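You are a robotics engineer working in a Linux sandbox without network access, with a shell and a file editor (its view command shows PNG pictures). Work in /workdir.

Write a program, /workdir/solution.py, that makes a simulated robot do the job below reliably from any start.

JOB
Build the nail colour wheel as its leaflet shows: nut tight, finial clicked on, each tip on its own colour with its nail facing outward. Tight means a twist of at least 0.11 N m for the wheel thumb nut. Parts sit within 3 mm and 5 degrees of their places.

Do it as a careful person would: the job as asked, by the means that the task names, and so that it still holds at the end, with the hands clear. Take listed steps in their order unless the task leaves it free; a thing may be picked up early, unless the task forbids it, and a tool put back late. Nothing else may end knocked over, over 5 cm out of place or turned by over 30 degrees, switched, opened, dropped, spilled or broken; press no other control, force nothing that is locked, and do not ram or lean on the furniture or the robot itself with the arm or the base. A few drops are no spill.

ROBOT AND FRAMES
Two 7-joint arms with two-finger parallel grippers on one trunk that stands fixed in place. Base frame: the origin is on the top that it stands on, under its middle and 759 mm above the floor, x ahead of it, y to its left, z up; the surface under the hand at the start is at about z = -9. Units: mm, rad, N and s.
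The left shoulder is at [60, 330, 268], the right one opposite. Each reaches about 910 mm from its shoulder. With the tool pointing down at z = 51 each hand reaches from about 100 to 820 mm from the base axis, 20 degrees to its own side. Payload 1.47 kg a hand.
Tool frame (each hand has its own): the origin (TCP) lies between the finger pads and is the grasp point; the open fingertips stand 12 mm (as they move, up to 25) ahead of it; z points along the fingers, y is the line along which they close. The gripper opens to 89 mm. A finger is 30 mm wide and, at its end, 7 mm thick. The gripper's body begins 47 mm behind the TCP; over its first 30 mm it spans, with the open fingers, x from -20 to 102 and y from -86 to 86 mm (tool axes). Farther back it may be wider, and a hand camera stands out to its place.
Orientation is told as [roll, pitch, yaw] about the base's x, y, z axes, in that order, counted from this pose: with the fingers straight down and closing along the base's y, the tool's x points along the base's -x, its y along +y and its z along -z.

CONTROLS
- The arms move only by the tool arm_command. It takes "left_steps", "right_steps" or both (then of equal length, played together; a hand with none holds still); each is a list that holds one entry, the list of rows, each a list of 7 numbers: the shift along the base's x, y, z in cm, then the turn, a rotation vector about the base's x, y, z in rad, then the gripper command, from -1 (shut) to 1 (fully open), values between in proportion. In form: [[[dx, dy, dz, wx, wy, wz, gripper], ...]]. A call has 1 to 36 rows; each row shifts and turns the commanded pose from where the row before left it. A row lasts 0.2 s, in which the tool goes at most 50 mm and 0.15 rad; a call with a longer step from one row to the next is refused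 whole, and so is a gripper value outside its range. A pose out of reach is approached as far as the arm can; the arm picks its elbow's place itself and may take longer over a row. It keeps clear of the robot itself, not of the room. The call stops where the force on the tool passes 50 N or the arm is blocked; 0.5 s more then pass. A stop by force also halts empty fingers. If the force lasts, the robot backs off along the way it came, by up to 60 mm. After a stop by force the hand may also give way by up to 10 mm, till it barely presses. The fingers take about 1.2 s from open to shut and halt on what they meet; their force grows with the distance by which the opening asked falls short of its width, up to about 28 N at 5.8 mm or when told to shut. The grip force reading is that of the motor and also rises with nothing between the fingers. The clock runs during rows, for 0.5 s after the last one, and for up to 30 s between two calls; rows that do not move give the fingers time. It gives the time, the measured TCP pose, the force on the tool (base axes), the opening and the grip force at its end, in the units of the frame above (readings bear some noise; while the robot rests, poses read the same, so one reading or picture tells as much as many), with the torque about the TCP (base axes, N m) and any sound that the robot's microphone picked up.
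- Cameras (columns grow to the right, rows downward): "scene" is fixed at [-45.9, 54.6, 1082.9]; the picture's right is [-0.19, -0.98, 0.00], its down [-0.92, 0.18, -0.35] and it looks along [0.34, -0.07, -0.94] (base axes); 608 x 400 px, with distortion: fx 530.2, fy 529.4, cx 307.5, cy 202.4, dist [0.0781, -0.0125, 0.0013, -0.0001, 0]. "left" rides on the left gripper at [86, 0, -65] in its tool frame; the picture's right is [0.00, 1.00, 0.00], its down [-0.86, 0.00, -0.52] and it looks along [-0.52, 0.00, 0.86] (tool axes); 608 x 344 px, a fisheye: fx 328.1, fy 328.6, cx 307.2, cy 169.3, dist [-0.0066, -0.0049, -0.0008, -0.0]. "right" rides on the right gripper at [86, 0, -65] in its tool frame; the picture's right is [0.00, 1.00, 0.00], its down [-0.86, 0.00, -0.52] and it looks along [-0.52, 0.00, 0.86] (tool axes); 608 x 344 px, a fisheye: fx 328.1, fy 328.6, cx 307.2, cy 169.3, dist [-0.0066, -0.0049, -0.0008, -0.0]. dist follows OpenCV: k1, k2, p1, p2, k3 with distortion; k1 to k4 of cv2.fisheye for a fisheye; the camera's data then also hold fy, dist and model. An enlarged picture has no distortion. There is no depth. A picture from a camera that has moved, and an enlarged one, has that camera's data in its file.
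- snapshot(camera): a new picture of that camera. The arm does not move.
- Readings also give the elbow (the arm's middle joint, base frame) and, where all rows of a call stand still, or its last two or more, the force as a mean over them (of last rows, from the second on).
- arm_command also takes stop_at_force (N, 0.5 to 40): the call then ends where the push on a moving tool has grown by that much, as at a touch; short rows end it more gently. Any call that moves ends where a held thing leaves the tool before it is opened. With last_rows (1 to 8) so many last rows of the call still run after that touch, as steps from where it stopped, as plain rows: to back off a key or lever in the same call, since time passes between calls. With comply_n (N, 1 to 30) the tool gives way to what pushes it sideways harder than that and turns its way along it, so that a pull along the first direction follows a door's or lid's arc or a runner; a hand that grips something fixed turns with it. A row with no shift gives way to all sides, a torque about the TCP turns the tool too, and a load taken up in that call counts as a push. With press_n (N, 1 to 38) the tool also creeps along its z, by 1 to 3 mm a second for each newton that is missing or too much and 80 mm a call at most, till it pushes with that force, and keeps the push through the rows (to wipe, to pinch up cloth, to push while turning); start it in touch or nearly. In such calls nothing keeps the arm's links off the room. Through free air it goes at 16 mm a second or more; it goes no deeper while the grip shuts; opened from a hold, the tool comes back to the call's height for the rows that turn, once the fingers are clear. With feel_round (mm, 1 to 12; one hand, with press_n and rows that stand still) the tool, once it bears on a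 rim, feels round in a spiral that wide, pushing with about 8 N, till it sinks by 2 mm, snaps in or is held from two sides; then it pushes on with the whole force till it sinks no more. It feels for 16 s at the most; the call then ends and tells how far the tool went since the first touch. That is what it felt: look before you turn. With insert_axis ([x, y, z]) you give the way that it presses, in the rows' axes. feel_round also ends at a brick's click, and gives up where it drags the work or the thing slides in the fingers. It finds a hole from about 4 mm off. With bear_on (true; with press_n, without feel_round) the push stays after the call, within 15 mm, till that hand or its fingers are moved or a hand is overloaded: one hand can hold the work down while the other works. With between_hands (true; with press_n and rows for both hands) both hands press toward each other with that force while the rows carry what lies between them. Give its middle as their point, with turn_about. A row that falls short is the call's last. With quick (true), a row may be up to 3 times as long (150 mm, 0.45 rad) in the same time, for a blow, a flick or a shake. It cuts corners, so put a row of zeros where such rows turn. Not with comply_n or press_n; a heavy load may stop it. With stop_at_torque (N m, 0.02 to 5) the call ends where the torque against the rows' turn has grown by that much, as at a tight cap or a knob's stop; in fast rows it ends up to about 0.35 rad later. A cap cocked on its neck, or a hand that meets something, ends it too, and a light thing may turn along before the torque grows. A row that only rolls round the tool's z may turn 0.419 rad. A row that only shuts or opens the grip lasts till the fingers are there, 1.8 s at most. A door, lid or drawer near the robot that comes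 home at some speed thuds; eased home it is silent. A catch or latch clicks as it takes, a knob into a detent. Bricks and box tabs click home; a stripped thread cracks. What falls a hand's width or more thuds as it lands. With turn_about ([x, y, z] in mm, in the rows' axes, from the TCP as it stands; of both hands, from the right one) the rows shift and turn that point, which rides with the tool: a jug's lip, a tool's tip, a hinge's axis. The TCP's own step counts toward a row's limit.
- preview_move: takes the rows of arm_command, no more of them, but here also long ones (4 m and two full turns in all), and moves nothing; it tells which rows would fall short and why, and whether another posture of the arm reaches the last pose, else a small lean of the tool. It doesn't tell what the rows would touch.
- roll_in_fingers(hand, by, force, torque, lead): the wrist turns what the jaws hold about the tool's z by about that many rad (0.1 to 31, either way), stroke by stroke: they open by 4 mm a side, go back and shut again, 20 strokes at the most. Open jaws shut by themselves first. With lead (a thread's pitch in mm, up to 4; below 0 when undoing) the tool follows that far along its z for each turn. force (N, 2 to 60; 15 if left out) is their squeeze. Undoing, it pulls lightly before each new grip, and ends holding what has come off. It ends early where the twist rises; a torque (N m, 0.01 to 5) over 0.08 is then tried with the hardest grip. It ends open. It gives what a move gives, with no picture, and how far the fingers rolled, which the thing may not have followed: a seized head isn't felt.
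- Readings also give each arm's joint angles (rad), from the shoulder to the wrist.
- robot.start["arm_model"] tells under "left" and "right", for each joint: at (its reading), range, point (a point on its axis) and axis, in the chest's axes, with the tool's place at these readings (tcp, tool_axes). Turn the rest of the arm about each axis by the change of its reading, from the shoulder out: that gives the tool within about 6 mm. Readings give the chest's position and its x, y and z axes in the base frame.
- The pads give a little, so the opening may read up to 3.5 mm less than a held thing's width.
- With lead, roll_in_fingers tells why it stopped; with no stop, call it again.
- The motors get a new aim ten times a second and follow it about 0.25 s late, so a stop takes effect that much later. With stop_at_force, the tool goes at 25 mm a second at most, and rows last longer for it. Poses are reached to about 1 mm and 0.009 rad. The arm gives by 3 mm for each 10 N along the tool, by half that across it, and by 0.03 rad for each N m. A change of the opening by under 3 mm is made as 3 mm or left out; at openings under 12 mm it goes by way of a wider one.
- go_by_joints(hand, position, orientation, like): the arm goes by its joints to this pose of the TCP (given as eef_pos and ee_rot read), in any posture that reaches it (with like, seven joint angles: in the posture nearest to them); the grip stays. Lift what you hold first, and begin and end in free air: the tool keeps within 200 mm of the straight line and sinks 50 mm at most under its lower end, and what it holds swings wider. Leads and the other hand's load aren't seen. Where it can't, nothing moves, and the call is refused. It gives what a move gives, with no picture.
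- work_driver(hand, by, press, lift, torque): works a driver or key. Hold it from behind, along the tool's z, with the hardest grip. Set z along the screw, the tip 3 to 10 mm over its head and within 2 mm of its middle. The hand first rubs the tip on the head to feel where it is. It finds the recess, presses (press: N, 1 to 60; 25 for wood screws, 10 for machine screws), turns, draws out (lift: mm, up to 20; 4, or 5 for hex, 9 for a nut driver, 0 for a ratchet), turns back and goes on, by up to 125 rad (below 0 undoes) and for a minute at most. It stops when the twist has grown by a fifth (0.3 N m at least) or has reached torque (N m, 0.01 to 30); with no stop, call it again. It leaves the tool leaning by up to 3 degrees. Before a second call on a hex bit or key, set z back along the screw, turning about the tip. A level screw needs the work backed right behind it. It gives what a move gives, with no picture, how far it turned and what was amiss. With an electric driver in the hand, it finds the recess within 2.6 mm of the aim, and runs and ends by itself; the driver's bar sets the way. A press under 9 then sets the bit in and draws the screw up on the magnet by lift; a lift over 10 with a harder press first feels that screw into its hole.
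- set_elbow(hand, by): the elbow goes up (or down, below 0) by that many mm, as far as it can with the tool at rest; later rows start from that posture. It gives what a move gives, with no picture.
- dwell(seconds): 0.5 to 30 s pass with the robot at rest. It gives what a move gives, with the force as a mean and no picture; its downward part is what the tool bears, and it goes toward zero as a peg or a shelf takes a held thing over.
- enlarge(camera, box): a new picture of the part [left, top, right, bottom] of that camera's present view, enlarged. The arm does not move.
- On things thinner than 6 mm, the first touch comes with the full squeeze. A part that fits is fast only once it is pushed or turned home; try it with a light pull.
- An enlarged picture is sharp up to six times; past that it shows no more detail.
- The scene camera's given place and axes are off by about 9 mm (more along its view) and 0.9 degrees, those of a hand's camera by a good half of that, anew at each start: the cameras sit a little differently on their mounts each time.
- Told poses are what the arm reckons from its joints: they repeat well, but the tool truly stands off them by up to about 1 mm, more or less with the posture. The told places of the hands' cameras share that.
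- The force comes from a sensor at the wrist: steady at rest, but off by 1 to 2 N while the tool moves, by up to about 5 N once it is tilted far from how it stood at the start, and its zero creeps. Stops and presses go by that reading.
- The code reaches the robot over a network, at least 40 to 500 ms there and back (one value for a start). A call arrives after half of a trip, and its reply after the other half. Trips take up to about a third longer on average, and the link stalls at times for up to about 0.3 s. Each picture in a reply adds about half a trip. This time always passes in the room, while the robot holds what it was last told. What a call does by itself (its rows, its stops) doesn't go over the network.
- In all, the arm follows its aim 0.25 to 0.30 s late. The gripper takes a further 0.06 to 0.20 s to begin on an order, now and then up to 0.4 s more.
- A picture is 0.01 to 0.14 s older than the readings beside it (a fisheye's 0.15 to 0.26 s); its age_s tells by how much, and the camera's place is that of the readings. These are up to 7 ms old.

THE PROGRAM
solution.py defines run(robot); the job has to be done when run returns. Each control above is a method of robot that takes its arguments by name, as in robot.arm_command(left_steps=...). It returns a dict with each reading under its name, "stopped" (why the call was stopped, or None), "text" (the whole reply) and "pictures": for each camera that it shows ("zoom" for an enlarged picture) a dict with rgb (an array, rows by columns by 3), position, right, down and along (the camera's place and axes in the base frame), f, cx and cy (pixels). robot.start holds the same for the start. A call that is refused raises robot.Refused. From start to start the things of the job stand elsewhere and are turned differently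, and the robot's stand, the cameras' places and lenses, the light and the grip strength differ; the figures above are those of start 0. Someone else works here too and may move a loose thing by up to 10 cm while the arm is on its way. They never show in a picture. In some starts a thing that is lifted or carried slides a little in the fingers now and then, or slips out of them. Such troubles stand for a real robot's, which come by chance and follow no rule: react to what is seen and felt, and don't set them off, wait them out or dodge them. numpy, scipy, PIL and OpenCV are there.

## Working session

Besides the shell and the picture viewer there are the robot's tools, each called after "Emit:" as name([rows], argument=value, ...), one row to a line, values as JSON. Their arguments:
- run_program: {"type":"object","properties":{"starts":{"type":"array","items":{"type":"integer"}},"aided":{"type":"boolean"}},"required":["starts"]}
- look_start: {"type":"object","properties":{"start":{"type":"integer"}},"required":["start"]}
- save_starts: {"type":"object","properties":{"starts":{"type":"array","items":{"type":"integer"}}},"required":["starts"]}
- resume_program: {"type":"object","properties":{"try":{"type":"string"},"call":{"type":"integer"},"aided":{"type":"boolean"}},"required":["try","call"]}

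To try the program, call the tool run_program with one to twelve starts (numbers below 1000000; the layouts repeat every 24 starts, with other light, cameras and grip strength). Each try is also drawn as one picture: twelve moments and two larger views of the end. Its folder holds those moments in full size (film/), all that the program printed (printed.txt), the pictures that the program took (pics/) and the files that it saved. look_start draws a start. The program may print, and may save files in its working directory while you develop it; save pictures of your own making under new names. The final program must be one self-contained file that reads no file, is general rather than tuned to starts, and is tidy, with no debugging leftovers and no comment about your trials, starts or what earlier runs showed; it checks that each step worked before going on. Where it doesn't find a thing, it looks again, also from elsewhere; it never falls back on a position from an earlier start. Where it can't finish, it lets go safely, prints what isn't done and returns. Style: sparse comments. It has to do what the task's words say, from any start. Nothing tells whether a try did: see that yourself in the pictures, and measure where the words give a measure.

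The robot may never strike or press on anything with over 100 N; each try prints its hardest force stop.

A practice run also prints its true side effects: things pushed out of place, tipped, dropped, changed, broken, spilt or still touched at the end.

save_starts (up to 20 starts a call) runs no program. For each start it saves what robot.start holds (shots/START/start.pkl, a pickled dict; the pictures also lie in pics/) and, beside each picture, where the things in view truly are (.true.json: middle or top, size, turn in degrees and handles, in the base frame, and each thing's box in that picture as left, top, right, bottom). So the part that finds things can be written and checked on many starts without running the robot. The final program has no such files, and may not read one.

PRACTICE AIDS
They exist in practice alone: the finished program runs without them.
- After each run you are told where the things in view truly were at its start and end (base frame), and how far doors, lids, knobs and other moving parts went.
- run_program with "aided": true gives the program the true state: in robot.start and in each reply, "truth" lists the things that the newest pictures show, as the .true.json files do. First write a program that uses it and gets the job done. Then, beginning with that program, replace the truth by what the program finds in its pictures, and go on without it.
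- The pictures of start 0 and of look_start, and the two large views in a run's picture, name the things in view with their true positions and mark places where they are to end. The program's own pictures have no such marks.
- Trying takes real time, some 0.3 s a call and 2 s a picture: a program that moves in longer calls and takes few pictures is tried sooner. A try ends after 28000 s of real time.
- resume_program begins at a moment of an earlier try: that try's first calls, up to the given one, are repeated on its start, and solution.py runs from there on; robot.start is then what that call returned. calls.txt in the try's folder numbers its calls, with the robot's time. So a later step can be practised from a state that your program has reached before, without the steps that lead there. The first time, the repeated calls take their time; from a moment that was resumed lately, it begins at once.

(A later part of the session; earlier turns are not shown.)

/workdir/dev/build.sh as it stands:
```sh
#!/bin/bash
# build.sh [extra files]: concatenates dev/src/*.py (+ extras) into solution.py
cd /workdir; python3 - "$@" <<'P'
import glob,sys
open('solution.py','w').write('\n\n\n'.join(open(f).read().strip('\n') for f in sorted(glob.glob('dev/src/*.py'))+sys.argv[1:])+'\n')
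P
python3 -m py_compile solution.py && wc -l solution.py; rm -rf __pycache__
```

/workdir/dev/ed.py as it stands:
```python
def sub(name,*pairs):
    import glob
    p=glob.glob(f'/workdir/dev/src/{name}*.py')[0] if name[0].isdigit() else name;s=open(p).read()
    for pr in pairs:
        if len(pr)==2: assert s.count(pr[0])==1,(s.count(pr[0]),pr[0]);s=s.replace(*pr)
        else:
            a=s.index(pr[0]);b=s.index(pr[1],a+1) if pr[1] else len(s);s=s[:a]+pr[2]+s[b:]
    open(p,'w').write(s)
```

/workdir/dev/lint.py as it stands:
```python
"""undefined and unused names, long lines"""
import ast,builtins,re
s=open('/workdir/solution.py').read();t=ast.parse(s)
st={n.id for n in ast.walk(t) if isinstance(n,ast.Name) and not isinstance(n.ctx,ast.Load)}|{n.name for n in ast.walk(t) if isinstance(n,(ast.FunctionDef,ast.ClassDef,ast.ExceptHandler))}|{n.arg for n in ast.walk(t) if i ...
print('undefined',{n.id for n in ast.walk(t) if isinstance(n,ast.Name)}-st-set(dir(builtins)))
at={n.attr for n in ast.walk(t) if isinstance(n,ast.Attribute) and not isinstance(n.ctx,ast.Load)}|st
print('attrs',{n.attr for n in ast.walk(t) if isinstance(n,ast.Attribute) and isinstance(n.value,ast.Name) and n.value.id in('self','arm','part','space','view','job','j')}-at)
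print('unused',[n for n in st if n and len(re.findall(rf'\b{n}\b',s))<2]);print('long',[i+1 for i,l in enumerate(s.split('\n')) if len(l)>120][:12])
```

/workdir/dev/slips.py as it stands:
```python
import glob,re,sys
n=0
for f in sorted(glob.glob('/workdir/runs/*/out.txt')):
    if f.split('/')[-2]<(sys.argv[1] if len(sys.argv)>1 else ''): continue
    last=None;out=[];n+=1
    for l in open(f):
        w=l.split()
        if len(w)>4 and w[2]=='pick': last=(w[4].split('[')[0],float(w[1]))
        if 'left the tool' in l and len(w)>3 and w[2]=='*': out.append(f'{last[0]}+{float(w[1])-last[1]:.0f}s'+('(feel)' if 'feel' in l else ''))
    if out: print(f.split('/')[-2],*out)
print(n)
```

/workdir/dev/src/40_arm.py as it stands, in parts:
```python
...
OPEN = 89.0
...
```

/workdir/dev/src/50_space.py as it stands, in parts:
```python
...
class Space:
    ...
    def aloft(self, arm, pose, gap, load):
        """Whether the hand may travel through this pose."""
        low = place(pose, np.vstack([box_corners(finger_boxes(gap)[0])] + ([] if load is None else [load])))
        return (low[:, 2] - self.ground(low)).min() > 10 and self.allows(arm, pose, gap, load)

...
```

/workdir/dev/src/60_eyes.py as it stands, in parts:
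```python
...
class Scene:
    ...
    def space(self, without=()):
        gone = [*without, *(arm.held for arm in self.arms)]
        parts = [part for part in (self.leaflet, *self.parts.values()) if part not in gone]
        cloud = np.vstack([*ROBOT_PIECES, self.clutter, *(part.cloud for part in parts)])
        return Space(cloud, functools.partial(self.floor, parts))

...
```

Emit:
run_program(starts=[1032,1035,1037,1039,1041,1043,1044,1046,1047,1048,1051,1052])

```text
start 1032: the program ran to its end; ended at 2554 s after 1609 calls; force stops 0; side effects: none; picture: runs/033_start1032/film.png
truly, at the start (base frame, mm): wheel foot middle [279.0, 94.0, 48.0], turned -97.0 degrees; wheel collar middle [142.0, 116.0, 5.0], turned -82.0 degrees; shade wheel middle [241.0, 372.0, 12.0], turned 88.0 degrees; shade tip middle [398.0, -222.0, 26.0], turned -42.0 degrees; shade tip middle [276.0, -363.0, 18.0], turned -4.0 degrees; shade tip middle [139.0, -6.0, 2.0], turned -89.0 degrees; shade tip middle [356.0, -230.0, 26.0], turned 48.0 degrees; shade tip middle [299.0, -185.0, 26.0], turned 34.0 degrees; shade tip middle [469.0, -259.0, 2.0], turned 104.0 degrees; shade tip middle [102.0, -208.0, 18.0], turned -78.0 degrees; shade tip middle [356.0, -272.0, 26.0], turned -85.0 degrees; shade tip middle [166.0, -225.0, 18.0], turned 108.0 degrees; shade tip middle [230.0, -49.0, 26.0], turned 88.0 degrees; wheel thumb nut middle [224.0, 241.0, 9.0], turned -124.0 degrees; wheel finial middle [321.0, 254.0, 13.0], turned 103.0 degrees; colour wheel leaflet middle [512.0, 140.0, 126.0], turned -87.0 degrees
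truly, at the end (base frame, mm): wheel foot middle [322.0, 62.0, 48.0], turned -97.0 degrees; shade wheel middle [322.0, 62.0, 58.0], turned 107.0 degrees; shade tip middle [383.0, 81.0, 77.0], turned 105.0 degrees; shade tip middle [360.0, 113.0, 77.0], turned 142.0 degrees; shade tip middle [324.0, 126.0, 77.0], turned 179.0 degrees; shade tip middle [286.0, 115.0, 77.0], turned -143.0 degrees; shade tip middle [262.0, 83.0, 77.0], turned -108.0 degrees; shade tip middle [261.0, 44.0, 77.0], turned -73.0 degrees; shade tip middle [283.0, 12.0, 77.0], turned -38.0 degrees; shade tip middle [320.0, -2.0, 77.0], turned -1.0 degrees; shade tip middle [358.0, 10.0, 77.0], turned 36.0 degrees; shade tip middle [382.0, 41.0, 77.0], turned 69.0 degrees; wheel thumb nut middle [322.0, 62.0, 77.0], turned 18.0 degrees; wheel finial middle [322.0, 62.0, 101.0], turned -165.0 degrees
The colour wheel is built.

start 1035: the program ran to its end; ended at 1876 s after 1261 calls; force stops 0; side effects: none; picture: runs/033_start1035/film.png
truly, at the start (base frame, mm): wheel foot middle [340.0, 321.0, 52.0], turned -103.0 degrees; wheel collar middle [335.0, 420.0, 20.0], turned -16.0 degrees; shade wheel middle [311.0, 602.0, 16.0], turned -121.0 degrees; shade tip middle [350.0, 67.0, 30.0], turned -167.0 degrees; shade tip middle [285.0, -4.0, 30.0], turned 171.0 degrees; shade tip middle [396.0, 0.0, 6.0], turned -105.0 degrees; shade tip middle [276.0, 97.0, 30.0], turned 101.0 degrees; shade tip middle [199.0, 192.0, 30.0], turned 168.0 degrees; shade tip middle [93.0, 68.0, 22.0], turned 125.0 degrees; shade tip middle [208.0, 141.0, 30.0], turned 104.0 degrees; shade tip middle [200.0, -103.0, 22.0], turned 77.0 degrees; shade tip middle [232.0, 180.0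, 30.0], turned -128.0 degrees; wheel thumb nut middle [233.0, 325.0, 13.0], turned -76.0 degrees; wheel finial middle [436.0, 460.0, 17.0], turned -141.0 degrees; colour wheel leaflet middle [556.0, 247.0, 130.0], turned -104.0 degrees; gel polish bottle middle [760.0, -192.0, 168.0], turned 172.0 degrees
truly, at the end (base frame, mm): wheel foot middle [380.0, 406.0, 52.0], turned -105.0 degrees; wheel collar middle [380.0, 406.0, 36.0], turned -10.0 degrees; shade wheel middle [380.0, 406.0, 62.0], turned -96.0 degrees; shade tip middle [316.0, 412.0, 81.0], turned -95.0 degrees; shade tip middle [324.0, 374.0, 81.0], turned -61.0 degrees; shade tip middle [354.0, 348.0, 81.0], turned -24.0 degrees; shade tip middle [393.0, 344.0, 81.0], turned 12.0 degrees; shade tip middle [427.0, 364.0, 81.0], turned 48.0 degrees; shade tip middle [443.0, 400.0, 81.0], turned 85.0 degrees; shade tip middle [434.0, 438.0, 81.0], turned 121.0 degrees; shade tip middle [405.0, 465.0, 81.0], turned 158.0 degrees; shade tip middle [366.0, 468.0, 81.0], turned -167.0 degrees; shade tip middle [332.0, 448.0, 81.0], turned -132.0 degrees; wheel thumb nut middle [380.0, 406.0, 81.0], turned -101.0 degrees; wheel finial middle [380.0, 406.0, 105.0], turned 161.0 degrees
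The colour wheel is built.

start 1037: the program ran to its end; ended at 2664 s after 1738 calls; force stops 0; side effects: none; picture: runs/033_start1037/film.png
truly, at the start (base frame, mm): wheel foot middle [334.0, 289.0, 50.0], turned 146.0 degrees; wheel collar middle [446.0, 440.0, 18.0], turned -8.0 degrees; shade wheel middle [529.0, 564.0, 14.0], turned 81.0 degrees; shade tip middle [231.0, 72.0, 27.0], turned 34.0 degrees; shade tip middle [210.0, 305.0, 27.0], turned -173.0 degrees; shade tip middle [147.0, 215.0, 27.0], turned -156.0 degrees; shade tip middle [292.0, 407.0, 27.0], turned 122.0 degrees; shade tip middle [80.0, 44.0, 27.0], turned -137.0 degrees; shade tip middle [7.0, 212.0, 19.0], turned 104.0 degrees; shade tip middle [123.0, 49.0, 27.0], turned -146.0 degrees; shade tip middle [-67.0, 277.0, 19.0], turned 82.0 degrees; shade tip middle [221.0, 221.0, 27.0], turned -87.0 degrees; wheel thumb nut middle [366.0, 419.0, 10.0], turned -116.0 degrees; wheel finial middle [441.0, 348.0, 14.0], turned 6.0 degrees; colour wheel leaflet middle [487.0, 139.0, 127.0], turned -137.0 degrees; wheel board middle [337.0, 317.0, -1.0], turned -134.0 degrees
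truly, at the end (base frame, mm): wheel foot middle [388.0, 310.0, 50.0], turned 146.0 degrees; wheel collar middle [388.0, 310.0, 34.0], turned 37.0 degrees; shade wheel middle [388.0, 311.0, 60.0], turned -164.0 degrees; shade tip middle [370.0, 372.0, 78.0], turned -164.0 degrees; shade tip middle [337.0, 350.0, 78.0], turned -128.0 degrees; shade tip middle [324.0, 313.0, 78.0], turned -91.0 degrees; shade tip middle [334.0, 275.0, 78.0], turned -57.0 degrees; shade tip middle [366.0, 251.0, 78.0], turned -22.0 degrees; shade tip middle [405.0, 249.0, 78.0], turned 15.0 degrees; shade tip middle [438.0, 271.0, 78.0], turned 51.0 degrees; shade tip middle [452.0, 308.0, 78.0], turned 87.0 degrees; shade tip middle [441.0, 346.0, 78.0], turned 124.0 degrees; shade tip middle [410.0, 371.0, 78.0], turned 158.0 degrees; wheel thumb nut middle [388.0, 310.0, 79.0], turned 113.0 degrees; wheel finial middle [388.0, 310.0, 103.0], turned 3.0 degrees
The colour wheel is built.

start 1039: the program ran to its end; ended at 2217 s after 1254 calls; force stops 0; side effects: none; picture: runs/033_start1039/film.png
truly, at the start (base frame, mm): wheel foot middle [333.0, -361.0, 49.0], turned -11.0 degrees; wheel collar middle [271.0, -243.0, 19.0], turned -174.0 degrees; shade wheel middle [137.0, -106.0, 15.0], turned -39.0 degrees; shade tip middle [697.0, -408.0, 28.0], turned 99.0 degrees; shade tip middle [520.0, -595.0, 20.0], turned 114.0 degrees; shade tip middle [661.0, -368.0, 28.0], turned -92.0 degrees; shade tip middle [403.0, -240.0, 28.0], turned 136.0 degrees; shade tip middle [561.0, -365.0, 28.0], turned 28.0 degrees; shade tip middle [490.0, -359.0, 28.0], turned 34.0 degrees; shade tip middle [689.0, -561.0, 20.0], turned 2.0 degrees; shade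 tip middle [475.0, -395.0, 28.0], turned -59.0 degrees; shade tip middle [490.0, -628.0, 20.0], turned 165.0 degrees; shade tip middle [597.0, -339.0, 28.0], turned -101.0 degrees; wheel thumb nut middle [329.0, -192.0, 11.0], turned 5.0 degrees; wheel finial middle [418.0, -126.0, 7.0], turned 83.0 degrees; colour wheel leaflet middle [493.0, -38.0, 128.0], turned -36.0 degrees
truly, at the end (base frame, mm): wheel foot middle [389.0, -314.0, 51.0], turned -13.0 degrees; wheel collar middle [389.0, -314.0, 35.0], turned -170.0 degrees; shade wheel middle [389.0, -314.0, 61.0], turned -28.0 degrees; shade tip middle [360.0, -371.0, 79.0], turned -27.0 degrees; shade tip middle [399.0, -378.0, 79.0], turned 7.0 degrees; shade tip middle [434.0, -360.0, 79.0], turned 44.0 degrees; shade tip middle [452.0, -325.0, 79.0], turned 80.0 degrees; shade tip middle [446.0, -286.0, 79.0], turned 116.0 degrees; shade tip middle [419.0, -258.0, 79.0], turned 153.0 degrees; shade tip middle [379.0, -251.0, 79.0], turned -170.0 degrees; shade tip middle [344.0, -269.0, 79.0], turned -135.0 degrees; shade tip middle [326.0, -304.0, 79.0], turned -99.0 degrees; shade tip middle [332.0, -343.0, 79.0], turned -64.0 degrees; wheel thumb nut middle [389.0, -314.0, 80.0], turned -14.0 degrees; wheel finial middle [389.0, -314.0, 104.0], turned 23.0 degrees
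The colour wheel is built.

start 1041: the program ran to its end; ended at 2584 s after 1665 calls; force stops 0; side effects: none; picture: runs/033_start1041/film.png
truly, at the start (base frame, mm): wheel foot middle [382.0, 281.0, 52.0], turned 155.0 degrees; wheel collar middle [461.0, 459.0, 8.0], turned 34.0 degrees; shade wheel middle [607.0, 505.0, 16.0], turned -87.0 degrees; shade tip middle [88.0, 6.0, 6.0], turned 132.0 degrees; shade tip middle [128.0, 182.0, 6.0], turned -141.0 degrees; shade tip middle [248.0, 177.0, 30.0], turned 96.0 degrees; shade tip middle [472.0, 362.0, 30.0], turned 156.0 degrees; shade tip middle [236.0, 285.0, 6.0], turned 38.0 degrees; shade tip middle [220.0, -44.0, 30.0], turned 141.0 degrees; shade tip middle [214.0, 131.0, 30.0], turned 52.0 degrees; shade tip middle [249.0, 36.0, 30.0], turned 166.0 degrees; shade tip middle [51.0, 151.0, 22.0], turned -166.0 degrees; shade tip middle [176.0, -19.0, 30.0], turned -176.0 degrees; wheel thumb nut middle [527.0, 362.0, 12.0], turned -139.0 degrees; wheel finial middle [522.0, 300.0, 17.0], turned 120.0 degrees; colour wheel leaflet middle [576.0, 82.0, 130.0], turned -142.0 degrees
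truly, at the end (base frame, mm): wheel foot middle [382.0, 281.0, 52.0], turned 153.0 degrees; wheel collar middle [382.0, 281.0, 36.0], turned 66.0 degrees; shade wheel middle [382.0, 281.0, 62.0], turned -122.0 degrees; shade tip middle [327.0, 315.0, 81.0], turned -121.0 degrees; shade tip middle [318.0, 277.0, 81.0], turned -86.0 degrees; shade tip middle [333.0, 240.0, 81.0], turned -50.0 degrees; shade tip middle [366.0, 219.0, 81.0], turned -14.0 degrees; shade tip middle [405.0, 222.0, 81.0], turned 23.0 degrees; shade tip middle [436.0, 247.0, 81.0], turned 58.0 degrees; shade tip middle [445.0, 286.0, 81.0], turned 95.0 degrees; shade tip middle [430.0, 322.0, 81.0], turned 132.0 degrees; shade tip middle [397.0, 343.0, 81.0], turned 167.0 degrees; shade tip middle [358.0, 340.0, 81.0], turned -157.0 degrees; wheel thumb nut middle [382.0, 281.0, 81.0], turned 175.0 degrees; wheel finial middle [382.0, 281.0, 105.0], turned 59.0 degrees
The colour wheel is built.

start 1043: the program ran to its end; ended at 2061 s after 1286 calls; force stops 0; side effects: none; picture: runs/033_start1043/film.png
truly, at the start (base frame, mm): wheel foot middle [243.0, 395.0, 51.0], turned 64.0 degrees; wheel collar middle [249.0, 540.0, 19.0], turned 80.0 degrees; shade wheel middle [283.0, 681.0, 15.0], turned -116.0 degrees; shade tip middle [257.0, 207.0, 29.0], turned -102.0 degrees; shade tip middle [106.0, -42.0, 21.0], turned 57.0 degrees; shade tip middle [221.0, 224.0, 29.0], turned -8.0 degrees; shade tip middle [244.0, 160.0, 29.0], turned -47.0 degrees; shade tip middle [386.0, 105.0, 29.0], turned 108.0 degrees; shade tip middle [379.0, 43.0, 29.0], turned -100.0 degrees; shade tip middle [154.0, -38.0, 21.0], turned -145.0 degrees; shade tip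 middle [305.0, 262.0, 29.0], turned 89.0 degrees; shade tip middle [43.0, 119.0, 21.0], turned -158.0 degrees; shade tip middle [442.0, 13.0, 5.0], turned 94.0 degrees; wheel thumb nut middle [264.0, 281.0, 12.0], turned -32.0 degrees; wheel finial middle [394.0, 258.0, 16.0], turned -8.0 degrees; colour wheel leaflet middle [548.0, 355.0, 129.0], turned -97.0 degrees
truly, at the end (base frame, mm): wheel foot middle [361.0, 463.0, 51.0], turned 62.0 degrees; wheel collar middle [362.0, 463.0, 35.0], turned 14.0 degrees; shade wheel middle [361.0, 463.0, 61.0], turned -165.0 degrees; shade tip middle [344.0, 524.0, 80.0], turned -164.0 degrees; shade tip middle [311.0, 503.0, 80.0], turned -127.0 degrees; shade tip middle [297.0, 466.0, 80.0], turned -92.0 degrees; shade tip middle [308.0, 428.0, 80.0], turned -57.0 degrees; shade tip middle [338.0, 403.0, 80.0], turned -22.0 degrees; shade tip middle [378.0, 401.0, 80.0], turned 15.0 degrees; shade tip middle [411.0, 423.0, 80.0], turned 50.0 degrees; shade tip middle [425.0, 460.0, 80.0], turned 88.0 degrees; shade tip middle [414.0, 498.0, 80.0], turned 124.0 degrees; shade tip middle [384.0, 523.0, 80.0], turned 160.0 degrees; wheel thumb nut middle [361.0, 463.0, 80.0], turned 45.0 degrees; wheel finial middle [361.0, 463.0, 105.0], turned 16.0 degrees
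The colour wheel is built.

start 1044: the program ran to its end; ended at 2468 s after 1510 calls; force stops 0; side effects: none; picture: runs/033_start1044/film.png
truly, at the start (base frame, mm): wheel foot middle [457.0, 252.0, 55.0], turned -140.0 degrees; wheel collar middle [344.0, 278.0, 23.0], turned -75.0 degrees; shade wheel middle [655.0, 460.0, 19.0], turned -140.0 degrees; shade tip middle [316.0, 194.0, 33.0], turned 132.0 degrees; shade tip middle [152.0, 110.0, 33.0], turned 8.0 degrees; shade tip middle [214.0, 34.0, 33.0], turned -167.0 degrees; shade tip middle [293.0, 24.0, 33.0], turned -52.0 degrees; shade tip middle [279.0, 138.0, 33.0], turned -26.0 degrees; shade tip middle [276.0, -56.0, 9.0], turned 37.0 degrees; shade tip middle [151.0, 249.0, 25.0], turned 3.0 degrees; shade tip middle [277.0, 221.0, 33.0], turned 37.0 degrees; shade tip middle [164.0, 205.0, 25.0], turned 160.0 degrees; shade tip middle [369.0, 191.0, 33.0], turned 123.0 degrees; wheel thumb nut middle [485.0, 359.0, 15.0], turned -104.0 degrees; wheel finial middle [709.0, 302.0, 12.0], turned 29.0 degrees; colour wheel leaflet middle [560.0, 62.0, 133.0], turned -136.0 degrees
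truly, at the end (base frame, mm): wheel foot middle [458.0, 252.0, 55.0], turned -140.0 degrees; wheel collar middle [458.0, 252.0, 39.0], turned -98.0 degrees; shade wheel middle [457.0, 252.0, 65.0], turned -97.0 degrees; shade tip middle [394.0, 260.0, 84.0], turned -97.0 degrees; shade tip middle [402.0, 221.0, 84.0], turned -62.0 degrees; shade tip middle [430.0, 194.0, 84.0], turned -25.0 degrees; shade tip middle [469.0, 189.0, 84.0], turned 12.0 degrees; shade tip middle [504.0, 208.0, 84.0], turned 46.0 degrees; shade tip middle [521.0, 244.0, 84.0], turned 82.0 degrees; shade tip middle [513.0, 283.0, 84.0], turned 119.0 degrees; shade tip middle [484.0, 310.0, 84.0], turned 157.0 degrees; shade tip middle [445.0, 315.0, 84.0], turned -169.0 degrees; shade tip middle [411.0, 295.0, 84.0], turned -133.0 degrees; wheel thumb nut middle [458.0, 252.0, 84.0], turned -123.0 degrees; wheel finial middle [458.0, 252.0, 108.0], turned -175.0 degrees
The colour wheel is built.

start 1046: the program ran to its end; ended at 2236 s after 1598 calls; force stops 0; side effects: none; picture: runs/033_start1046/film.png
truly, at the start (base frame, mm): wheel foot middle [447.0, -228.0, 51.0], turned -37.0 degrees; wheel collar middle [311.0, -189.0, 19.0], turned 29.0 degrees; shade wheel middle [160.0, -85.0, 15.0], turned 115.0 degrees; shade tip middle [513.0, -356.0, 29.0], turned 12.0 degrees; shade tip middle [706.0, -609.0, 21.0], turned -160.0 degrees; shade tip middle [424.0, -331.0, 29.0], turned 42.0 degrees; shade tip middle [554.0, -406.0, 29.0], turned 0.0 degrees; shade tip middle [511.0, -476.0, 5.0], turned -35.0 degrees; shade tip middle [745.0, -383.0, 29.0], turned -117.0 degrees; shade tip middle [500.0, -582.0, 21.0], turned -79.0 degrees;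 shade tip middle [535.0, -308.0, 29.0], turned 80.0 degrees; shade tip middle [529.0, -543.0, 21.0], turned 135.0 degrees; shade tip middle [587.0, -333.0, 29.0], turned 77.0 degrees; wheel thumb nut middle [378.0, -294.0, 12.0], turned 134.0 degrees; wheel finial middle [381.0, -49.0, 8.0], turned 40.0 degrees; colour wheel leaflet middle [582.0, -48.0, 129.0], turned -37.0 degrees
truly, at the end (base frame, mm): wheel foot middle [448.0, -228.0, 51.0], turned -38.0 degrees; wheel collar middle [448.0, -228.0, 35.0], turned -34.0 degrees; shade wheel middle [448.0, -228.0, 61.0], turned 130.0 degrees; shade tip middle [497.0, -187.0, 80.0], turned 133.0 degrees; shade tip middle [464.0, -166.0, 80.0], turned 168.0 degrees; shade tip middle [424.0, -168.0, 80.0], turned -157.0 degrees; shade tip middle [394.0, -194.0, 80.0], turned -123.0 degrees; shade tip middle [384.0, -232.0, 80.0], turned -86.0 degrees; shade tip middle [399.0, -269.0, 80.0], turned -50.0 degrees; shade tip middle [432.0, -290.0, 80.0], turned -15.0 degrees; shade tip middle [472.0, -287.0, 80.0], turned 19.0 degrees; shade tip middle [502.0, -262.0, 80.0], turned 57.0 degrees; shade tip middle [512.0, -223.0, 80.0], turned 94.0 degrees; wheel thumb nut middle [448.0, -228.0, 80.0], turned 150.0 degrees; wheel finial middle [448.0, -228.0, 104.0], turned -141.0 degrees
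The colour wheel is built.

start 1047: the program ran to its end; ended at 1629 s after 1102 calls; force stops 0; side effects: none; picture: runs/033_start1047/film.png
truly, at the start (base frame, mm): wheel foot middle [355.0, -261.0, 54.0], turned 43.0 degrees; wheel collar middle [484.0, -373.0, 22.0], turned -74.0 degrees; shade wheel middle [160.0, -128.0, 18.0], turned 63.0 degrees; shade tip middle [524.0, -397.0, 32.0], turned -36.0 degrees; shade tip middle [785.0, -496.0, 24.0], turned -176.0 degrees; shade tip middle [677.0, -302.0, 32.0], turned 123.0 degrees; shade tip middle [685.0, -405.0, 32.0], turned -114.0 degrees; shade tip middle [531.0, -354.0, 32.0], turned -52.0 degrees; shade tip middle [768.0, -355.0, 32.0], turned -89.0 degrees; shade tip middle [595.0, -404.0, 32.0], turned -32.0 degrees; shade tip middle [645.0, -388.0, 32.0], turned 49.0 degrees; shade tip middle [641.0, -573.0, 24.0], turned -116.0 degrees; shade tip middle [493.0, -299.0, 32.0], turned -62.0 degrees; wheel thumb nut middle [302.0, -160.0, 14.0], turned -33.0 degrees; wheel finial middle [600.0, -281.0, 19.0], turned -105.0 degrees; colour wheel leaflet middle [521.0, -21.0, 131.0], turned -32.0 degrees
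truly, at the end (base frame, mm): wheel foot middle [414.0, -209.0, 54.0], turned 41.0 degrees; wheel collar middle [414.0, -209.0, 38.0], turned -58.0 degrees; shade wheel middle [415.0, -208.0, 64.0], turned 83.0 degrees; shade tip middle [478.0, -216.0, 83.0], turned 83.0 degrees; shade tip middle [471.0, -177.0, 83.0], turned 120.0 degrees; shade tip middle [442.0, -151.0, 83.0], turned 157.0 degrees; shade tip middle [403.0, -146.0, 83.0], turned -169.0 degrees; shade tip middle [368.0, -165.0, 83.0], turned -133.0 degrees; shade tip middle [352.0, -201.0, 83.0], turned -97.0 degrees; shade tip middle [359.0, -239.0, 83.0], turned -62.0 degrees; shade tip middle [388.0, -266.0, 83.0], turned -26.0 degrees; shade tip middle [427.0, -271.0, 83.0], turned 11.0 degrees; shade tip middle [462.0, -252.0, 83.0], turned 48.0 degrees; wheel thumb nut middle [414.0, -209.0, 83.0], turned 161.0 degrees; wheel finial middle [414.0, -209.0, 107.0], turned 125.0 degrees
The colour wheel is built.

start 1048: the program ran to its end; ended at 2266 s after 1416 calls; force stops 0; side effects: none; picture: runs/033_start1048/film.png
truly, at the start (base frame, mm): wheel foot middle [370.0, -295.0, 52.0], turned 60.0 degrees; wheel collar middle [293.0, -370.0, 20.0], turned -118.0 degrees; shade wheel middle [134.0, -102.0, 16.0], turned -43.0 degrees; shade tip middle [405.0, -458.0, 30.0], turned 87.0 degrees; shade tip middle [484.0, -598.0, 22.0], turned 90.0 degrees; shade tip middle [477.0, -367.0, 30.0], turned 171.0 degrees; shade tip middle [222.0, -248.0, 30.0], turned 87.0 degrees; shade tip middle [234.0, -295.0, 30.0], turned 2.0 degrees; shade tip middle [598.0, -414.0, 30.0], turned -28.0 degrees; shade tip middle [533.0, -511.0, 30.0], turned 65.0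 degrees; shade tip middle [628.0, -444.0, 30.0], turned -41.0 degrees; shade tip middle [654.0, -609.0, 22.0], turned -81.0 degrees; shade tip middle [446.0, -472.0, 30.0], turned 7.0 degrees; wheel thumb nut middle [258.0, -217.0, 13.0], turned 5.0 degrees; wheel finial middle [480.0, -224.0, 9.0], turned 58.0 degrees; colour wheel leaflet middle [461.0, -61.0, 130.0], turned -43.0 degrees
truly, at the end (base frame, mm): wheel foot middle [385.0, -280.0, 52.0], turned 59.0 degrees; wheel collar middle [385.0, -280.0, 36.0], turned -100.0 degrees; shade wheel middle [385.0, -280.0, 62.0], turned -74.0 degrees; shade tip middle [323.0, -298.0, 81.0], turned -74.0 degrees; shade tip middle [345.0, -331.0, 81.0], turned -37.0 degrees; shade tip middle [382.0, -344.0, 81.0], turned -2.0 degrees; shade tip middle [420.0, -334.0, 81.0], turned 34.0 degrees; shade tip middle [444.0, -303.0, 81.0], turned 70.0 degrees; shade tip middle [446.0, -263.0, 81.0], turned 108.0 degrees; shade tip middle [424.0, -230.0, 81.0], turned 142.0 degrees; shade tip middle [387.0, -217.0, 81.0], turned 178.0 degrees; shade tip middle [349.0, -227.0, 81.0], turned -145.0 degrees; shade tip middle [325.0, -259.0, 81.0], turned -109.0 degrees; wheel thumb nut middle [385.0, -280.0, 81.0], turned 48.0 degrees; wheel finial middle [385.0, -280.0, 105.0], turned -11.0 degrees
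The colour wheel is built.

start 1051: the program ran to its end; ended at 2211 s after 1466 calls; force stops 0; side effects: none; picture: runs/033_start1051/film.png
truly, at the start (base frame, mm): wheel foot middle [366.0, 331.0, 50.0], turned -97.0 degrees; wheel collar middle [279.0, 385.0, 18.0], turned 8.0 degrees; shade wheel middle [331.0, 615.0, 14.0], turned -173.0 degrees; shade tip middle [181.0, 181.0, 4.0], turned 81.0 degrees; shade tip middle [226.0, 22.0, 28.0], turned 158.0 degrees; shade tip middle [255.0, 138.0, 28.0], turned -87.0 degrees; shade tip middle [380.0, 10.0, 28.0], turned -29.0 degrees; shade tip middle [265.0, 218.0, 28.0], turned 134.0 degrees; shade tip middle [314.0, 204.0, 28.0], turned 71.0 degrees; shade tip middle [265.0, 22.0, 28.0], turned -17.0 degrees; shade tip middle [425.0, 73.0, 20.0], turned 12.0 degrees; shade tip middle [140.0, 11.0, 20.0], turned -141.0 degrees; shade tip middle [259.0, 324.0, 28.0], turned 161.0 degrees; wheel thumb nut middle [314.0, 431.0, 11.0], turned 3.0 degrees; wheel finial middle [436.0, 458.0, 15.0], turned 175.0 degrees; colour wheel leaflet middle [583.0, 320.0, 128.0], turned -94.0 degrees
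truly, at the end (base frame, mm): wheel foot middle [378.0, 259.0, 50.0], turned -97.0 degrees; wheel collar middle [378.0, 259.0, 34.0], turned -5.0 degrees; shade wheel middle [378.0, 260.0, 60.0], turned 104.0 degrees; shade tip middle [440.0, 275.0, 79.0], turned 104.0 degrees; shade tip middle [419.0, 309.0, 79.0], turned 140.0 degrees; shade tip middle [383.0, 323.0, 79.0], turned 178.0 degrees; shade tip middle [345.0, 314.0, 79.0], turned -147.0 degrees; shade tip middle [319.0, 284.0, 79.0], turned -110.0 degrees; shade tip middle [317.0, 244.0, 79.0], turned -76.0 degrees; shade tip middle [338.0, 211.0, 79.0], turned -40.0 degrees; shade tip middle [374.0, 196.0, 79.0], turned -3.0 degrees; shade tip middle [412.0, 206.0, 79.0], turned 32.0 degrees; shade tip middle [438.0, 236.0, 79.0], turned 67.0 degrees; wheel thumb nut middle [378.0, 259.0, 79.0], turned -17.0 degrees; wheel finial middle [378.0, 259.0, 104.0], turned -13.0 degrees
The colour wheel is built.

start 1052: the program ran to its end; ended at 1772 s after 1231 calls; force stops 0; side effects: none; picture: runs/033_start1052/film.png
truly, at the start (base frame, mm): wheel foot middle [351.0, -231.0, 49.0], turned 141.0 degrees; wheel collar middle [261.0, -293.0, 17.0], turned 26.0 degrees; shade wheel middle [143.0, -110.0, 13.0], turned -37.0 degrees; shade tip middle [418.0, -428.0, 26.0], turned -117.0 degrees; shade tip middle [648.0, -541.0, 26.0], turned 80.0 degrees; shade tip middle [544.0, -400.0, 26.0], turned -57.0 degrees; shade tip middle [459.0, -327.0, 26.0], turned -149.0 degrees; shade tip middle [621.0, -474.0, 26.0], turned -149.0 degrees; shade tip middle [490.0, -380.0, 26.0], turned -73.0 degrees; shade tip middle [467.0, -578.0, 18.0], turned 105.0 degrees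; shade tip middle [642.0, -305.0, 2.0], turned -30.0 degrees; shade tip middle [546.0, -598.0, 18.0], turned 155.0 degrees; shade tip middle [428.0, -288.0, 26.0], turned 128.0 degrees; wheel thumb nut middle [398.0, -383.0, 9.0], turned 18.0 degrees; wheel finial middle [469.0, -246.0, 14.0], turned -8.0 degrees; colour wheel leaflet middle [493.0, -80.0, 126.0], turned -41.0 degrees
truly, at the end (base frame, mm): wheel foot middle [371.0, -233.0, 49.0], turned 141.0 degrees; wheel collar middle [371.0, -233.0, 33.0], turned 30.0 degrees; shade wheel middle [371.0, -233.0, 59.0], turned -51.0 degrees; shade tip middle [321.0, -273.0, 77.0], turned -52.0 degrees; shade tip middle [354.0, -295.0, 77.0], turned -17.0 degrees; shade tip middle [393.0, -293.0, 77.0], turned 20.0 degrees; shade tip middle [424.0, -268.0, 77.0], turned 57.0 degrees; shade tip middle [434.0, -230.0, 77.0], turned 93.0 degrees; shade tip middle [420.0, -193.0, 77.0], turned 128.0 degrees; shade tip middle [387.0, -172.0, 77.0], turned 165.0 degrees; shade tip middle [348.0, -174.0, 77.0], turned -158.0 degrees; shade tip middle [317.0, -198.0, 77.0], turned -122.0 degrees; shade tip middle [307.0, -236.0, 77.0], turned -88.0 degrees; wheel thumb nut middle [371.0, -233.0, 78.0], turned -175.0 degrees; wheel finial middle [371.0, -233.0, 102.0], turned -88.0 degrees
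The colour wheel is built.
```

```bash
cd /workdir; for s in 1032 1035 1037 1039 1041 1043 1044 1046 1047 1048 1051 1052; do f=runs/033_start$s/out.txt; echo -n "$s $(grep feel_board $f | sed -E 's/.*table//') :"; grep "!!\|left the tool\|nudge\|make_way" $f | sed -E "s/ in \[.*//; s/  */ /g; s/\.0//g; s/\* arm.*/SLIP/" | grep -v "Trying\|Trouble the held" | awk '{k=$3$4$5$6$7$8; if(k!=p)printf "%s; ", substr($0,1,65); p=k}'; echo; done; grep -h "\* roll" runs/033_start1046/out.txt | sed -E 's/  */ /g' | cut -c1-330 | tail -2; python3 dev/slips.py 033
```

```text
1032  -6.53 -> -7.54 : 575 876 !! Trouble the fingers missed the nut;  587 893 !! Trouble the nut is no longer in its place; 
1035  -3.3 -> -3.24 :
1037  -4.51 -> -5.04 :
1039  -4.21 -> -4.44 :
1041  -3.35 -> -3.74 : 897 1477 !! NoWay no clear way for the arm; 
1043  -2.93 -> -3.74 :
1044  1.77 -> 0.16 : 391 601 SLIP;  391 605 !! Trouble stopped in row 16 (left hand): the held thing;  967 1642 !! Trouble the tip is no longer in its place; 1078 1846 SLIP; 1078 1849 !! Trouble stopped in row 9 (left hand): the held thing; 
1046  -4.76 -> -3.84 : 958 1467 !! NoWay the arm fell short of its pose; 
1047  -1.67 -> -1.64 :
1048  -2.43 -> -3.34 : 459 696 SLIP;  459 697 !! Trouble stopped in row 5 (right hand): the held thing; 
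1051  -4.42 -> -5.14 :
1052  -6.38 -> -6.74 :
 481 710 * roll [ 447.3 -227.3 102.8] F [-0.2 0.3 0.2] fingers rolled: 15.708 | strokes: 6
 482 772 * roll [ 447. -227.7 101.8] F [-0.2 -0.3 0.3] fingers rolled: 3.613 | strokes: 4 | stopped: the twist at the wrist rose to the torque asked for
033_start1044 nut+1s brown+2s
033_start1048 nut+0s
12
```

View /workdir/runs/033_start1046/film.png

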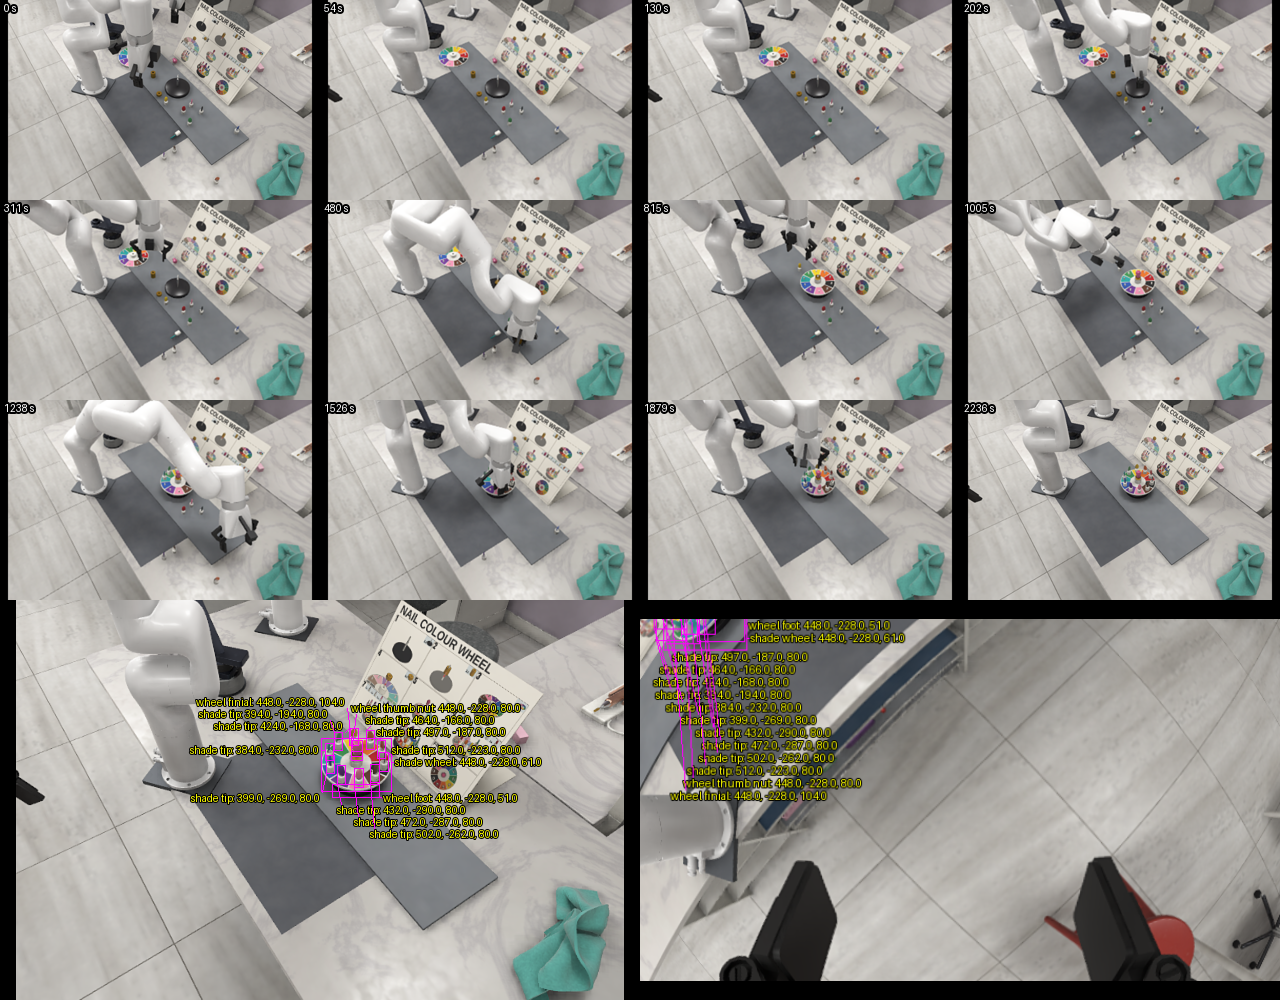

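```bash
cd /workdir && awk '$1>=948 && $1<=960' runs/033_start1046/out.txt | sed -E 's/  */ /g' | cut -c1-260; grep -E "^ *(955|956|957|958|959)[ :.]" runs/033_start1046/calls.txt | cut -c1-200; awk '$1>=1050 && $1<=1061' runs/032_start182/out.txt | sed -E 's/  */ /g' | cut -c1-200 | head -4;  grep -E "^ *(105[6-9]|106[01])[ :.]" runs/032_start182/calls.txt | cut -c1-200; awk '$1>=893 && $1<=899' runs/033_start1041/out.txt | sed -E 's/  */ /g' | cut -c1-220 | tail -6
```

```text
 956 1462 examine r [ 535. -307. 28.] tip -> pink[ 535.6 -307.8 29.3]t0 0.6 
 957 1462 is_workable r pink[ 535.6 -307.8 29.3]t0 60 False True 1.41
 958 1467 !! NoWay the arm fell short of its pose in ['pick', 'grip', 'play'] ([0.24, 424.64, 143.9, 0.33, -0.0, -0.02], array([ 0.1, -0. , 0.2, 2.3, 0. , 0.8, -0.4]))
 958 1467 pick r pink[ 535.6 -307.8 29.3]t0 polar [0.24, 424.64, 143.9, 0.33, -0.0, -0.02] bite 10.0 gap 30.8 q [ 0.1 -0. 0.2 2.3 0. 0.8 -0.4]
 958 1467 Trying again: the arm fell short of its pose
 958 1467 recover 
 960 1470 unwind r
955 1462.5 s arm_command
956 1462.6 s enlarge
957 1464.8 s preview_move
958 1467.1 s arm_command
959 1468.1 s arm_command
1058 1521 examine r [ 535. -310. 32.] tip -> pink[ 535.1 -309.7 31.8]t0 0.56 err[-0.9 -1.7 0.8] yaw-0.3 T0
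1059 1521 is_workable r pink[ 535.1 -309.7 31.8]t0 60 False True 2.1
1060 1525 !! NoWay the arm fell short of its pose in ['pick', 'grip', 'play'] ([0.24, 423.29, 148.1, 0.33, 0.0, -0.01], array([ 0.1, -0. , 0.1, 2.3, 0. , 0.9, -0.4]))
1060 1525 pick r pink[ 535.1 -309.7 31.8]t0 polar [0.24, 423.29, 148.1, 0.33, 0.0, -0.01] bite 10.0 gap 30.7 q [ 0.1 -0. 0.1 2.3 0. 0.9 -0.4]
1056 1517.2 s arm_command
1057 1517.3 s enlarge
1058 1517.4 s preview_move
1059 1520.8 s arm_command
1060 1520.8 s enlarge
1061 1522.8 s preview_move
 897 1477 !! NoWay no clear way for the arm in ['pick', 'travel'] ([1.37, 489.23, 140.52, 0.37, -0.0, 0.0], array([ 1. , 0.2, 0.4, 2.1, -0.1, 0.9, -0.3]))
 897 1477 pick r yellow[247.8 177.6 29.7]t0 polar [1.37, 489.23, 140.52, 0.37, -0.0, 0.0] bite 10.0 gap 28.5 q [ 1. 0.2 0.4 2.1 -0.1 0.9 -0.3]
 897 1477 Trying again: no clear way for the arm
 897 1477 recover 
```

```bash
cd /workdir && cat > /tmp/e.py <<'E'
from ed import sub
sub('60',("""        \"\"\"Pictures of a point from different sides.\"\"\"
""","""        \"\"\"Pictures of a point from different sides, from poses in which empty fingers can open and shut.\"\"\"
"""),
("""        gap = OPEN if load is None else arm.gap
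""","""        gaps = (OPEN, 24) if load is None else (arm.gap,)
"""),
("""                if space.aloft(arm, pose, gap, load):
""","""                if all(space.aloft(arm, pose, gap, load) for gap in gaps):
"""))
E
PYTHONPATH=dev python3 /tmp/e.py; dev/build.sh; python3 dev/lint.py; cat dev/src/00_geometry.py dev/src/20_views.py | head -280
```

```text
2379 solution.py
undefined set()
attrs set()
unused []
long []
"""Builds the nail colour wheel: collar, wheel, nut and finial on the foot, then the ten tips.

Poses are 4x4 matrices in the base frame (mm, rad). A part's origin is the middle of its underside.
"""
import contextlib
import copy
import functools
import itertools
import re
from collections import Counter, namedtuple

import cv2
import numpy as np
from scipy import ndimage
from scipy.spatial import cKDTree
from scipy.spatial.transform import Rotation

X, Y, Z = np.eye(3)


# ---------------------------------------------------------------- geometry

def norm(v):
    return np.linalg.norm(v, axis=-1)


def unit(v):
    return v / np.maximum(norm(v), 1e-9)[..., None]


def dot(a, b):
    return np.einsum('...i,...i->...', a, b)


def wrap(angle):
    return (angle + np.pi) % (2 * np.pi) - np.pi


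def ramp(value, low, high):
    return np.clip((value - low) / (high - low), 0, 1)


def around(count):
    return np.arange(count) * 2 * np.pi / count


def grid(*axes):
    return np.stack(np.meshgrid(*axes, indexing='ij'), -1).reshape(-1, len(axes)).astype(float)


def frame(position=(0, 0, 0), axes=np.eye(3)):
    pose = np.eye(4)
    pose[:3, :3], pose[:3, 3] = axes, position
    return pose


def turn(vector):
    return frame(axes=cv2.Rodrigues(np.asarray(vector, float))[0])


def inverse(pose):
    return np.linalg.inv(pose)


def place(pose, points):
    return np.asarray(points) @ pose[:3, :3].T + pose[:3, 3]


def rotation_between(a, b):
    return Rotation.from_matrix(b[:3, :3] @ a[:3, :3].T).as_rotvec()


def blend(a, b, share):
    return frame(a[:3, 3] + (b - a)[:3, 3] * share, (turn(rotation_between(a, b) * share) @ a)[:3, :3])


def is_near(a, b, distance, angle):
    return norm((a - b)[:3, 3]) < distance and norm(rotation_between(a, b)) < angle


def tilt_of(pose):
    return np.arccos(np.clip(pose[2, 2], -1, 1))


def bearing(v):
    return np.arctan2(v[1], v[0])


def segment_distance(points, a, b):
    along = np.clip((points - a) @ (b - a) / ((b - a) @ (b - a)), 0, 1)
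    return norm(points - a - along[:, None] * (b - a))


def box_corners(box):
    return grid(*np.transpose(box))


class Trouble(Exception):
    """A step that did not work out."""


class NoWay(Trouble):
    """A pose that the arm cannot get to."""


class Gone(Trouble):
    """A part that has been looked for in vain."""
# ---------------------------------------------------------------- pictures

class Camera:
    """What has been learnt about a hand camera: its mounting error and its colour cast."""

    def __init__(self):
        self.error = np.zeros(6)
        self.gain = np.ones(3)

    def correction(self):
        return frame(self.error[:3]) @ turn(self.error[3:])


class View:
    def __init__(self, picture, camera, fingers=()):
        self.rgb = np.asarray(picture['rgb'], np.uint8)
        self.camera = camera
        axes = np.column_stack([picture[name] for name in ('right', 'down', 'along')])
        self.told = frame(picture['position'], axes)
        self.f = float(picture['f'])
        self.centre = np.array([picture['cx'], picture['cy']], float)
        self.open = np.ones(self.rgb.shape[:2], np.uint8)
        for corners in fingers:
            self.cover(corners)

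    @property
    def pose(self):
        return self.told @ self.camera.correction()

    @property
    def eye(self):
        return self.pose[:3, 3]

    def project(self, points):
        q = place(inverse(self.pose), points)
        return q[..., :2] / np.maximum(q[..., 2:], 10) * self.f + self.centre

    def rays(self, pixels):
        return unit(np.column_stack([(pixels - self.centre) / self.f, np.ones(len(pixels))]))

    def pixel_size(self, point):
        return place(inverse(self.pose), point)[2] / self.f

    def cover(self, corners):
        """Leaves out what the hull of these points hides."""
        ahead = corners[place(inverse(self.pose), corners)[:, 2] > 10]
        if len(ahead):
            cv2.fillConvexPoly(self.open, cv2.convexHull(self.project(ahead).astype(np.int32)), 0)

    def without(self, solids):
        other = copy.copy(self)
        other.open = self.open.copy()
        for corners in solids:
            other.cover(corners + unit(corners - corners.mean(0)))
        return other

    def shows(self, points):
        return sample(self.open, self.project(points), cv2.INTER_NEAREST) > 0

    def colours(self):
        return self.rgb * self.camera.gain.astype(np.float32)

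    def reduced(self, scale, pixels=None):
        """A copy of the picture, or of the part that holds the given pixels, at a coarser scale."""
        size = np.array(self.open.shape[::-1])
        low, high = (0 * size, size) if pixels is None else np.clip([pixels.min(0), pixels.max(0)], 0, size)
        scale = min(scale, 1)
        shape = tuple(np.maximum((high - low) * scale, 4).astype(int))
        warp = np.column_stack([np.eye(2), -low]) * scale
        small = copy.copy(self)
        small.rgb = cv2.warpAffine(cv2.GaussianBlur(self.rgb, (0, 0), 0.4 / scale), warp, shape)
        small.open = cv2.warpAffine(self.open, warp, shape, flags=cv2.INTER_NEAREST)
        small.f, small.centre = self.f * scale, (self.centre - low) * scale
        return small


def sample(image, pixels, mode=cv2.INTER_LINEAR):
    spots = np.asarray(pixels, np.float32)
    if not spots.size:
        return np.zeros(spots.shape[:-1] + image.shape[2:], image.dtype)
    shaped = spots.reshape(-1, *spots.shape[-2:]) if spots.ndim > 1 else spots[None, None]
    return cv2.remap(image, shaped, None, mode).reshape(spots.shape[:-1] + image.shape[2:])


def top_view(views, height, size=3.0):
    """The table as if seen from far above, pieced together from many pictures."""
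    x, y = np.arange(-350, 1050, size), np.arange(1200, -1200, -size)
    points = grid(y, x, [height])[:, [1, 0, 2]].reshape(len(y), len(x), 3)
    total, weights = np.zeros(points.shape, np.float32), np.full(points.shape[:2], 1e-9, np.float32)
    for view in views:
        colours, pixels = cv2.GaussianBlur(view.colours(), (0, 0), 1.2), view.project(points)
        weight = sample(cv2.blur(view.open * 1.0, (61, 61), borderType=cv2.BORDER_CONSTANT) ** 8 * view.open, pixels)
        total += sample(colours, pixels) * (200 / np.percentile(colours, 90) * weight)[..., None]
        weights += weight
    picture = dict(rgb=np.clip(total / weights[..., None], 0, 255), position=(x[0], y[0], height + 1e5),
                   right=X, down=-Y, along=-Z, f=1e5 / size, cx=0, cy=0)
    top = View(picture, Camera())
    top.open = cv2.erode((weights > 1e-3).astype(np.uint8), np.ones((5, 5)))
    return top


MOUNT_SPREAD = np.array([4, 4, 6, 0.008, 0.008, 0.008])


def matched_rays(views):
    """Features seen twice, as rows of (view, other view, ray, other ray)."""
    sift = cv2.SIFT_create(1000, contrastThreshold=0.008, sigma=2.0, enable_precise_upscale=True)
    found = []
    for view in views:
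        keys, marks = sift.detectAndCompute(cv2.cvtColor(view.rgb, cv2.COLOR_RGB2GRAY), view.open)
        found.append((view.rays(np.reshape([key.pt for key in keys], (-1, 2))), marks))
    rows = []
    for i, j in itertools.combinations(range(len(views)), 2):
        if min(len(found[i][0]), len(found[j][0])) > 10 and 50 < norm(views[i].eye - views[j].eye) < 420:
            pairs = cv2.BFMatcher().knnMatch(found[i][1], found[j][1], k=2)
            good = [a for a, b in pairs if a.distance < 0.7 * b.distance]
            if len(good) >= 12:
                rows += [(i, j, *found[i][0][m.queryIdx], *found[j][0][m.trainIdx]) for m in good]
    return np.reshape(rows, (-1, 8))


def crossings(views, rows):
    """Where each pair of rays comes closest, and the angle by which they miss."""
    poses = np.array([view.pose for view in views])
    first, second = poses[rows[:, 0].astype(int)], poses[rows[:, 1].astype(int)]
    a = np.einsum('nij,nj->ni', first[:, :3, :3], rows[:, 2:5])
    b = np.einsum('nij,nj->ni', second[:, :3, :3], rows[:, 5:8])
    base, across = second[:, :3, 3] - first[:, :3, 3], np.cross(a, b)
    depth = dot(np.cross(base, b), across) / np.maximum(dot(across, across), 1e-9)
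    return first[:, :3, 3] + a * depth[:, None], dot(base, unit(across)) / np.maximum(depth, 1)


def calibrate_on_scene(views, cameras):
    """Corrects the cameras so that their pictures agree; returns the scene points found."""
    for camera in cameras:
        pixels = np.vstack([v.rgb[::8, ::8].reshape(-1, 3) for v in views if v.camera is camera])
        pixels = pixels[(pixels.min(1) > 110) & (pixels.max(1) < 245)]
        camera.gain = 1 / np.median(pixels / pixels.mean(1, keepdims=True), axis=0)
    rows = matched_rays(views)
    points, miss = crossings(views, rows)
    off_robot = np.hypot(points[:, 0] - SHOULDER[0], abs(points[:, 1]) - SHOULDER[1]) > 90
    rows = rows[(abs(miss) < 0.04) & (points[:, 2] > -60) & (points[:, 2] < 290) & off_robot]
    prior = np.tile(MOUNT_SPREAD, len(cameras)) ** -2.0
    for scale in np.geomspace(0.02, 0.001, 14):
        miss = crossings(views, rows)[1]
        slopes = []
        for camera, k in itertools.product(cameras, range(6)):
            camera.error[k] += 1e-4
            slopes.append((crossings(views, rows)[1] - miss) / 1e-4)
            camera.error[k] -= 1e-4
        weighted = np.array(slopes) / (scale ** 2 + miss ** 2) / 10
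        errors = np.concatenate([camera.error for camera in cameras])
        errors -= np.linalg.solve(weighted @ np.transpose(slopes) + np.diag(prior),
                                  weighted @ miss + prior * errors)
        for camera, error in zip(cameras, errors.reshape(-1, 6)):
            camera.error = error
    points, miss = crossings(views, rows)
    return points[abs(miss) < 0.002]
```

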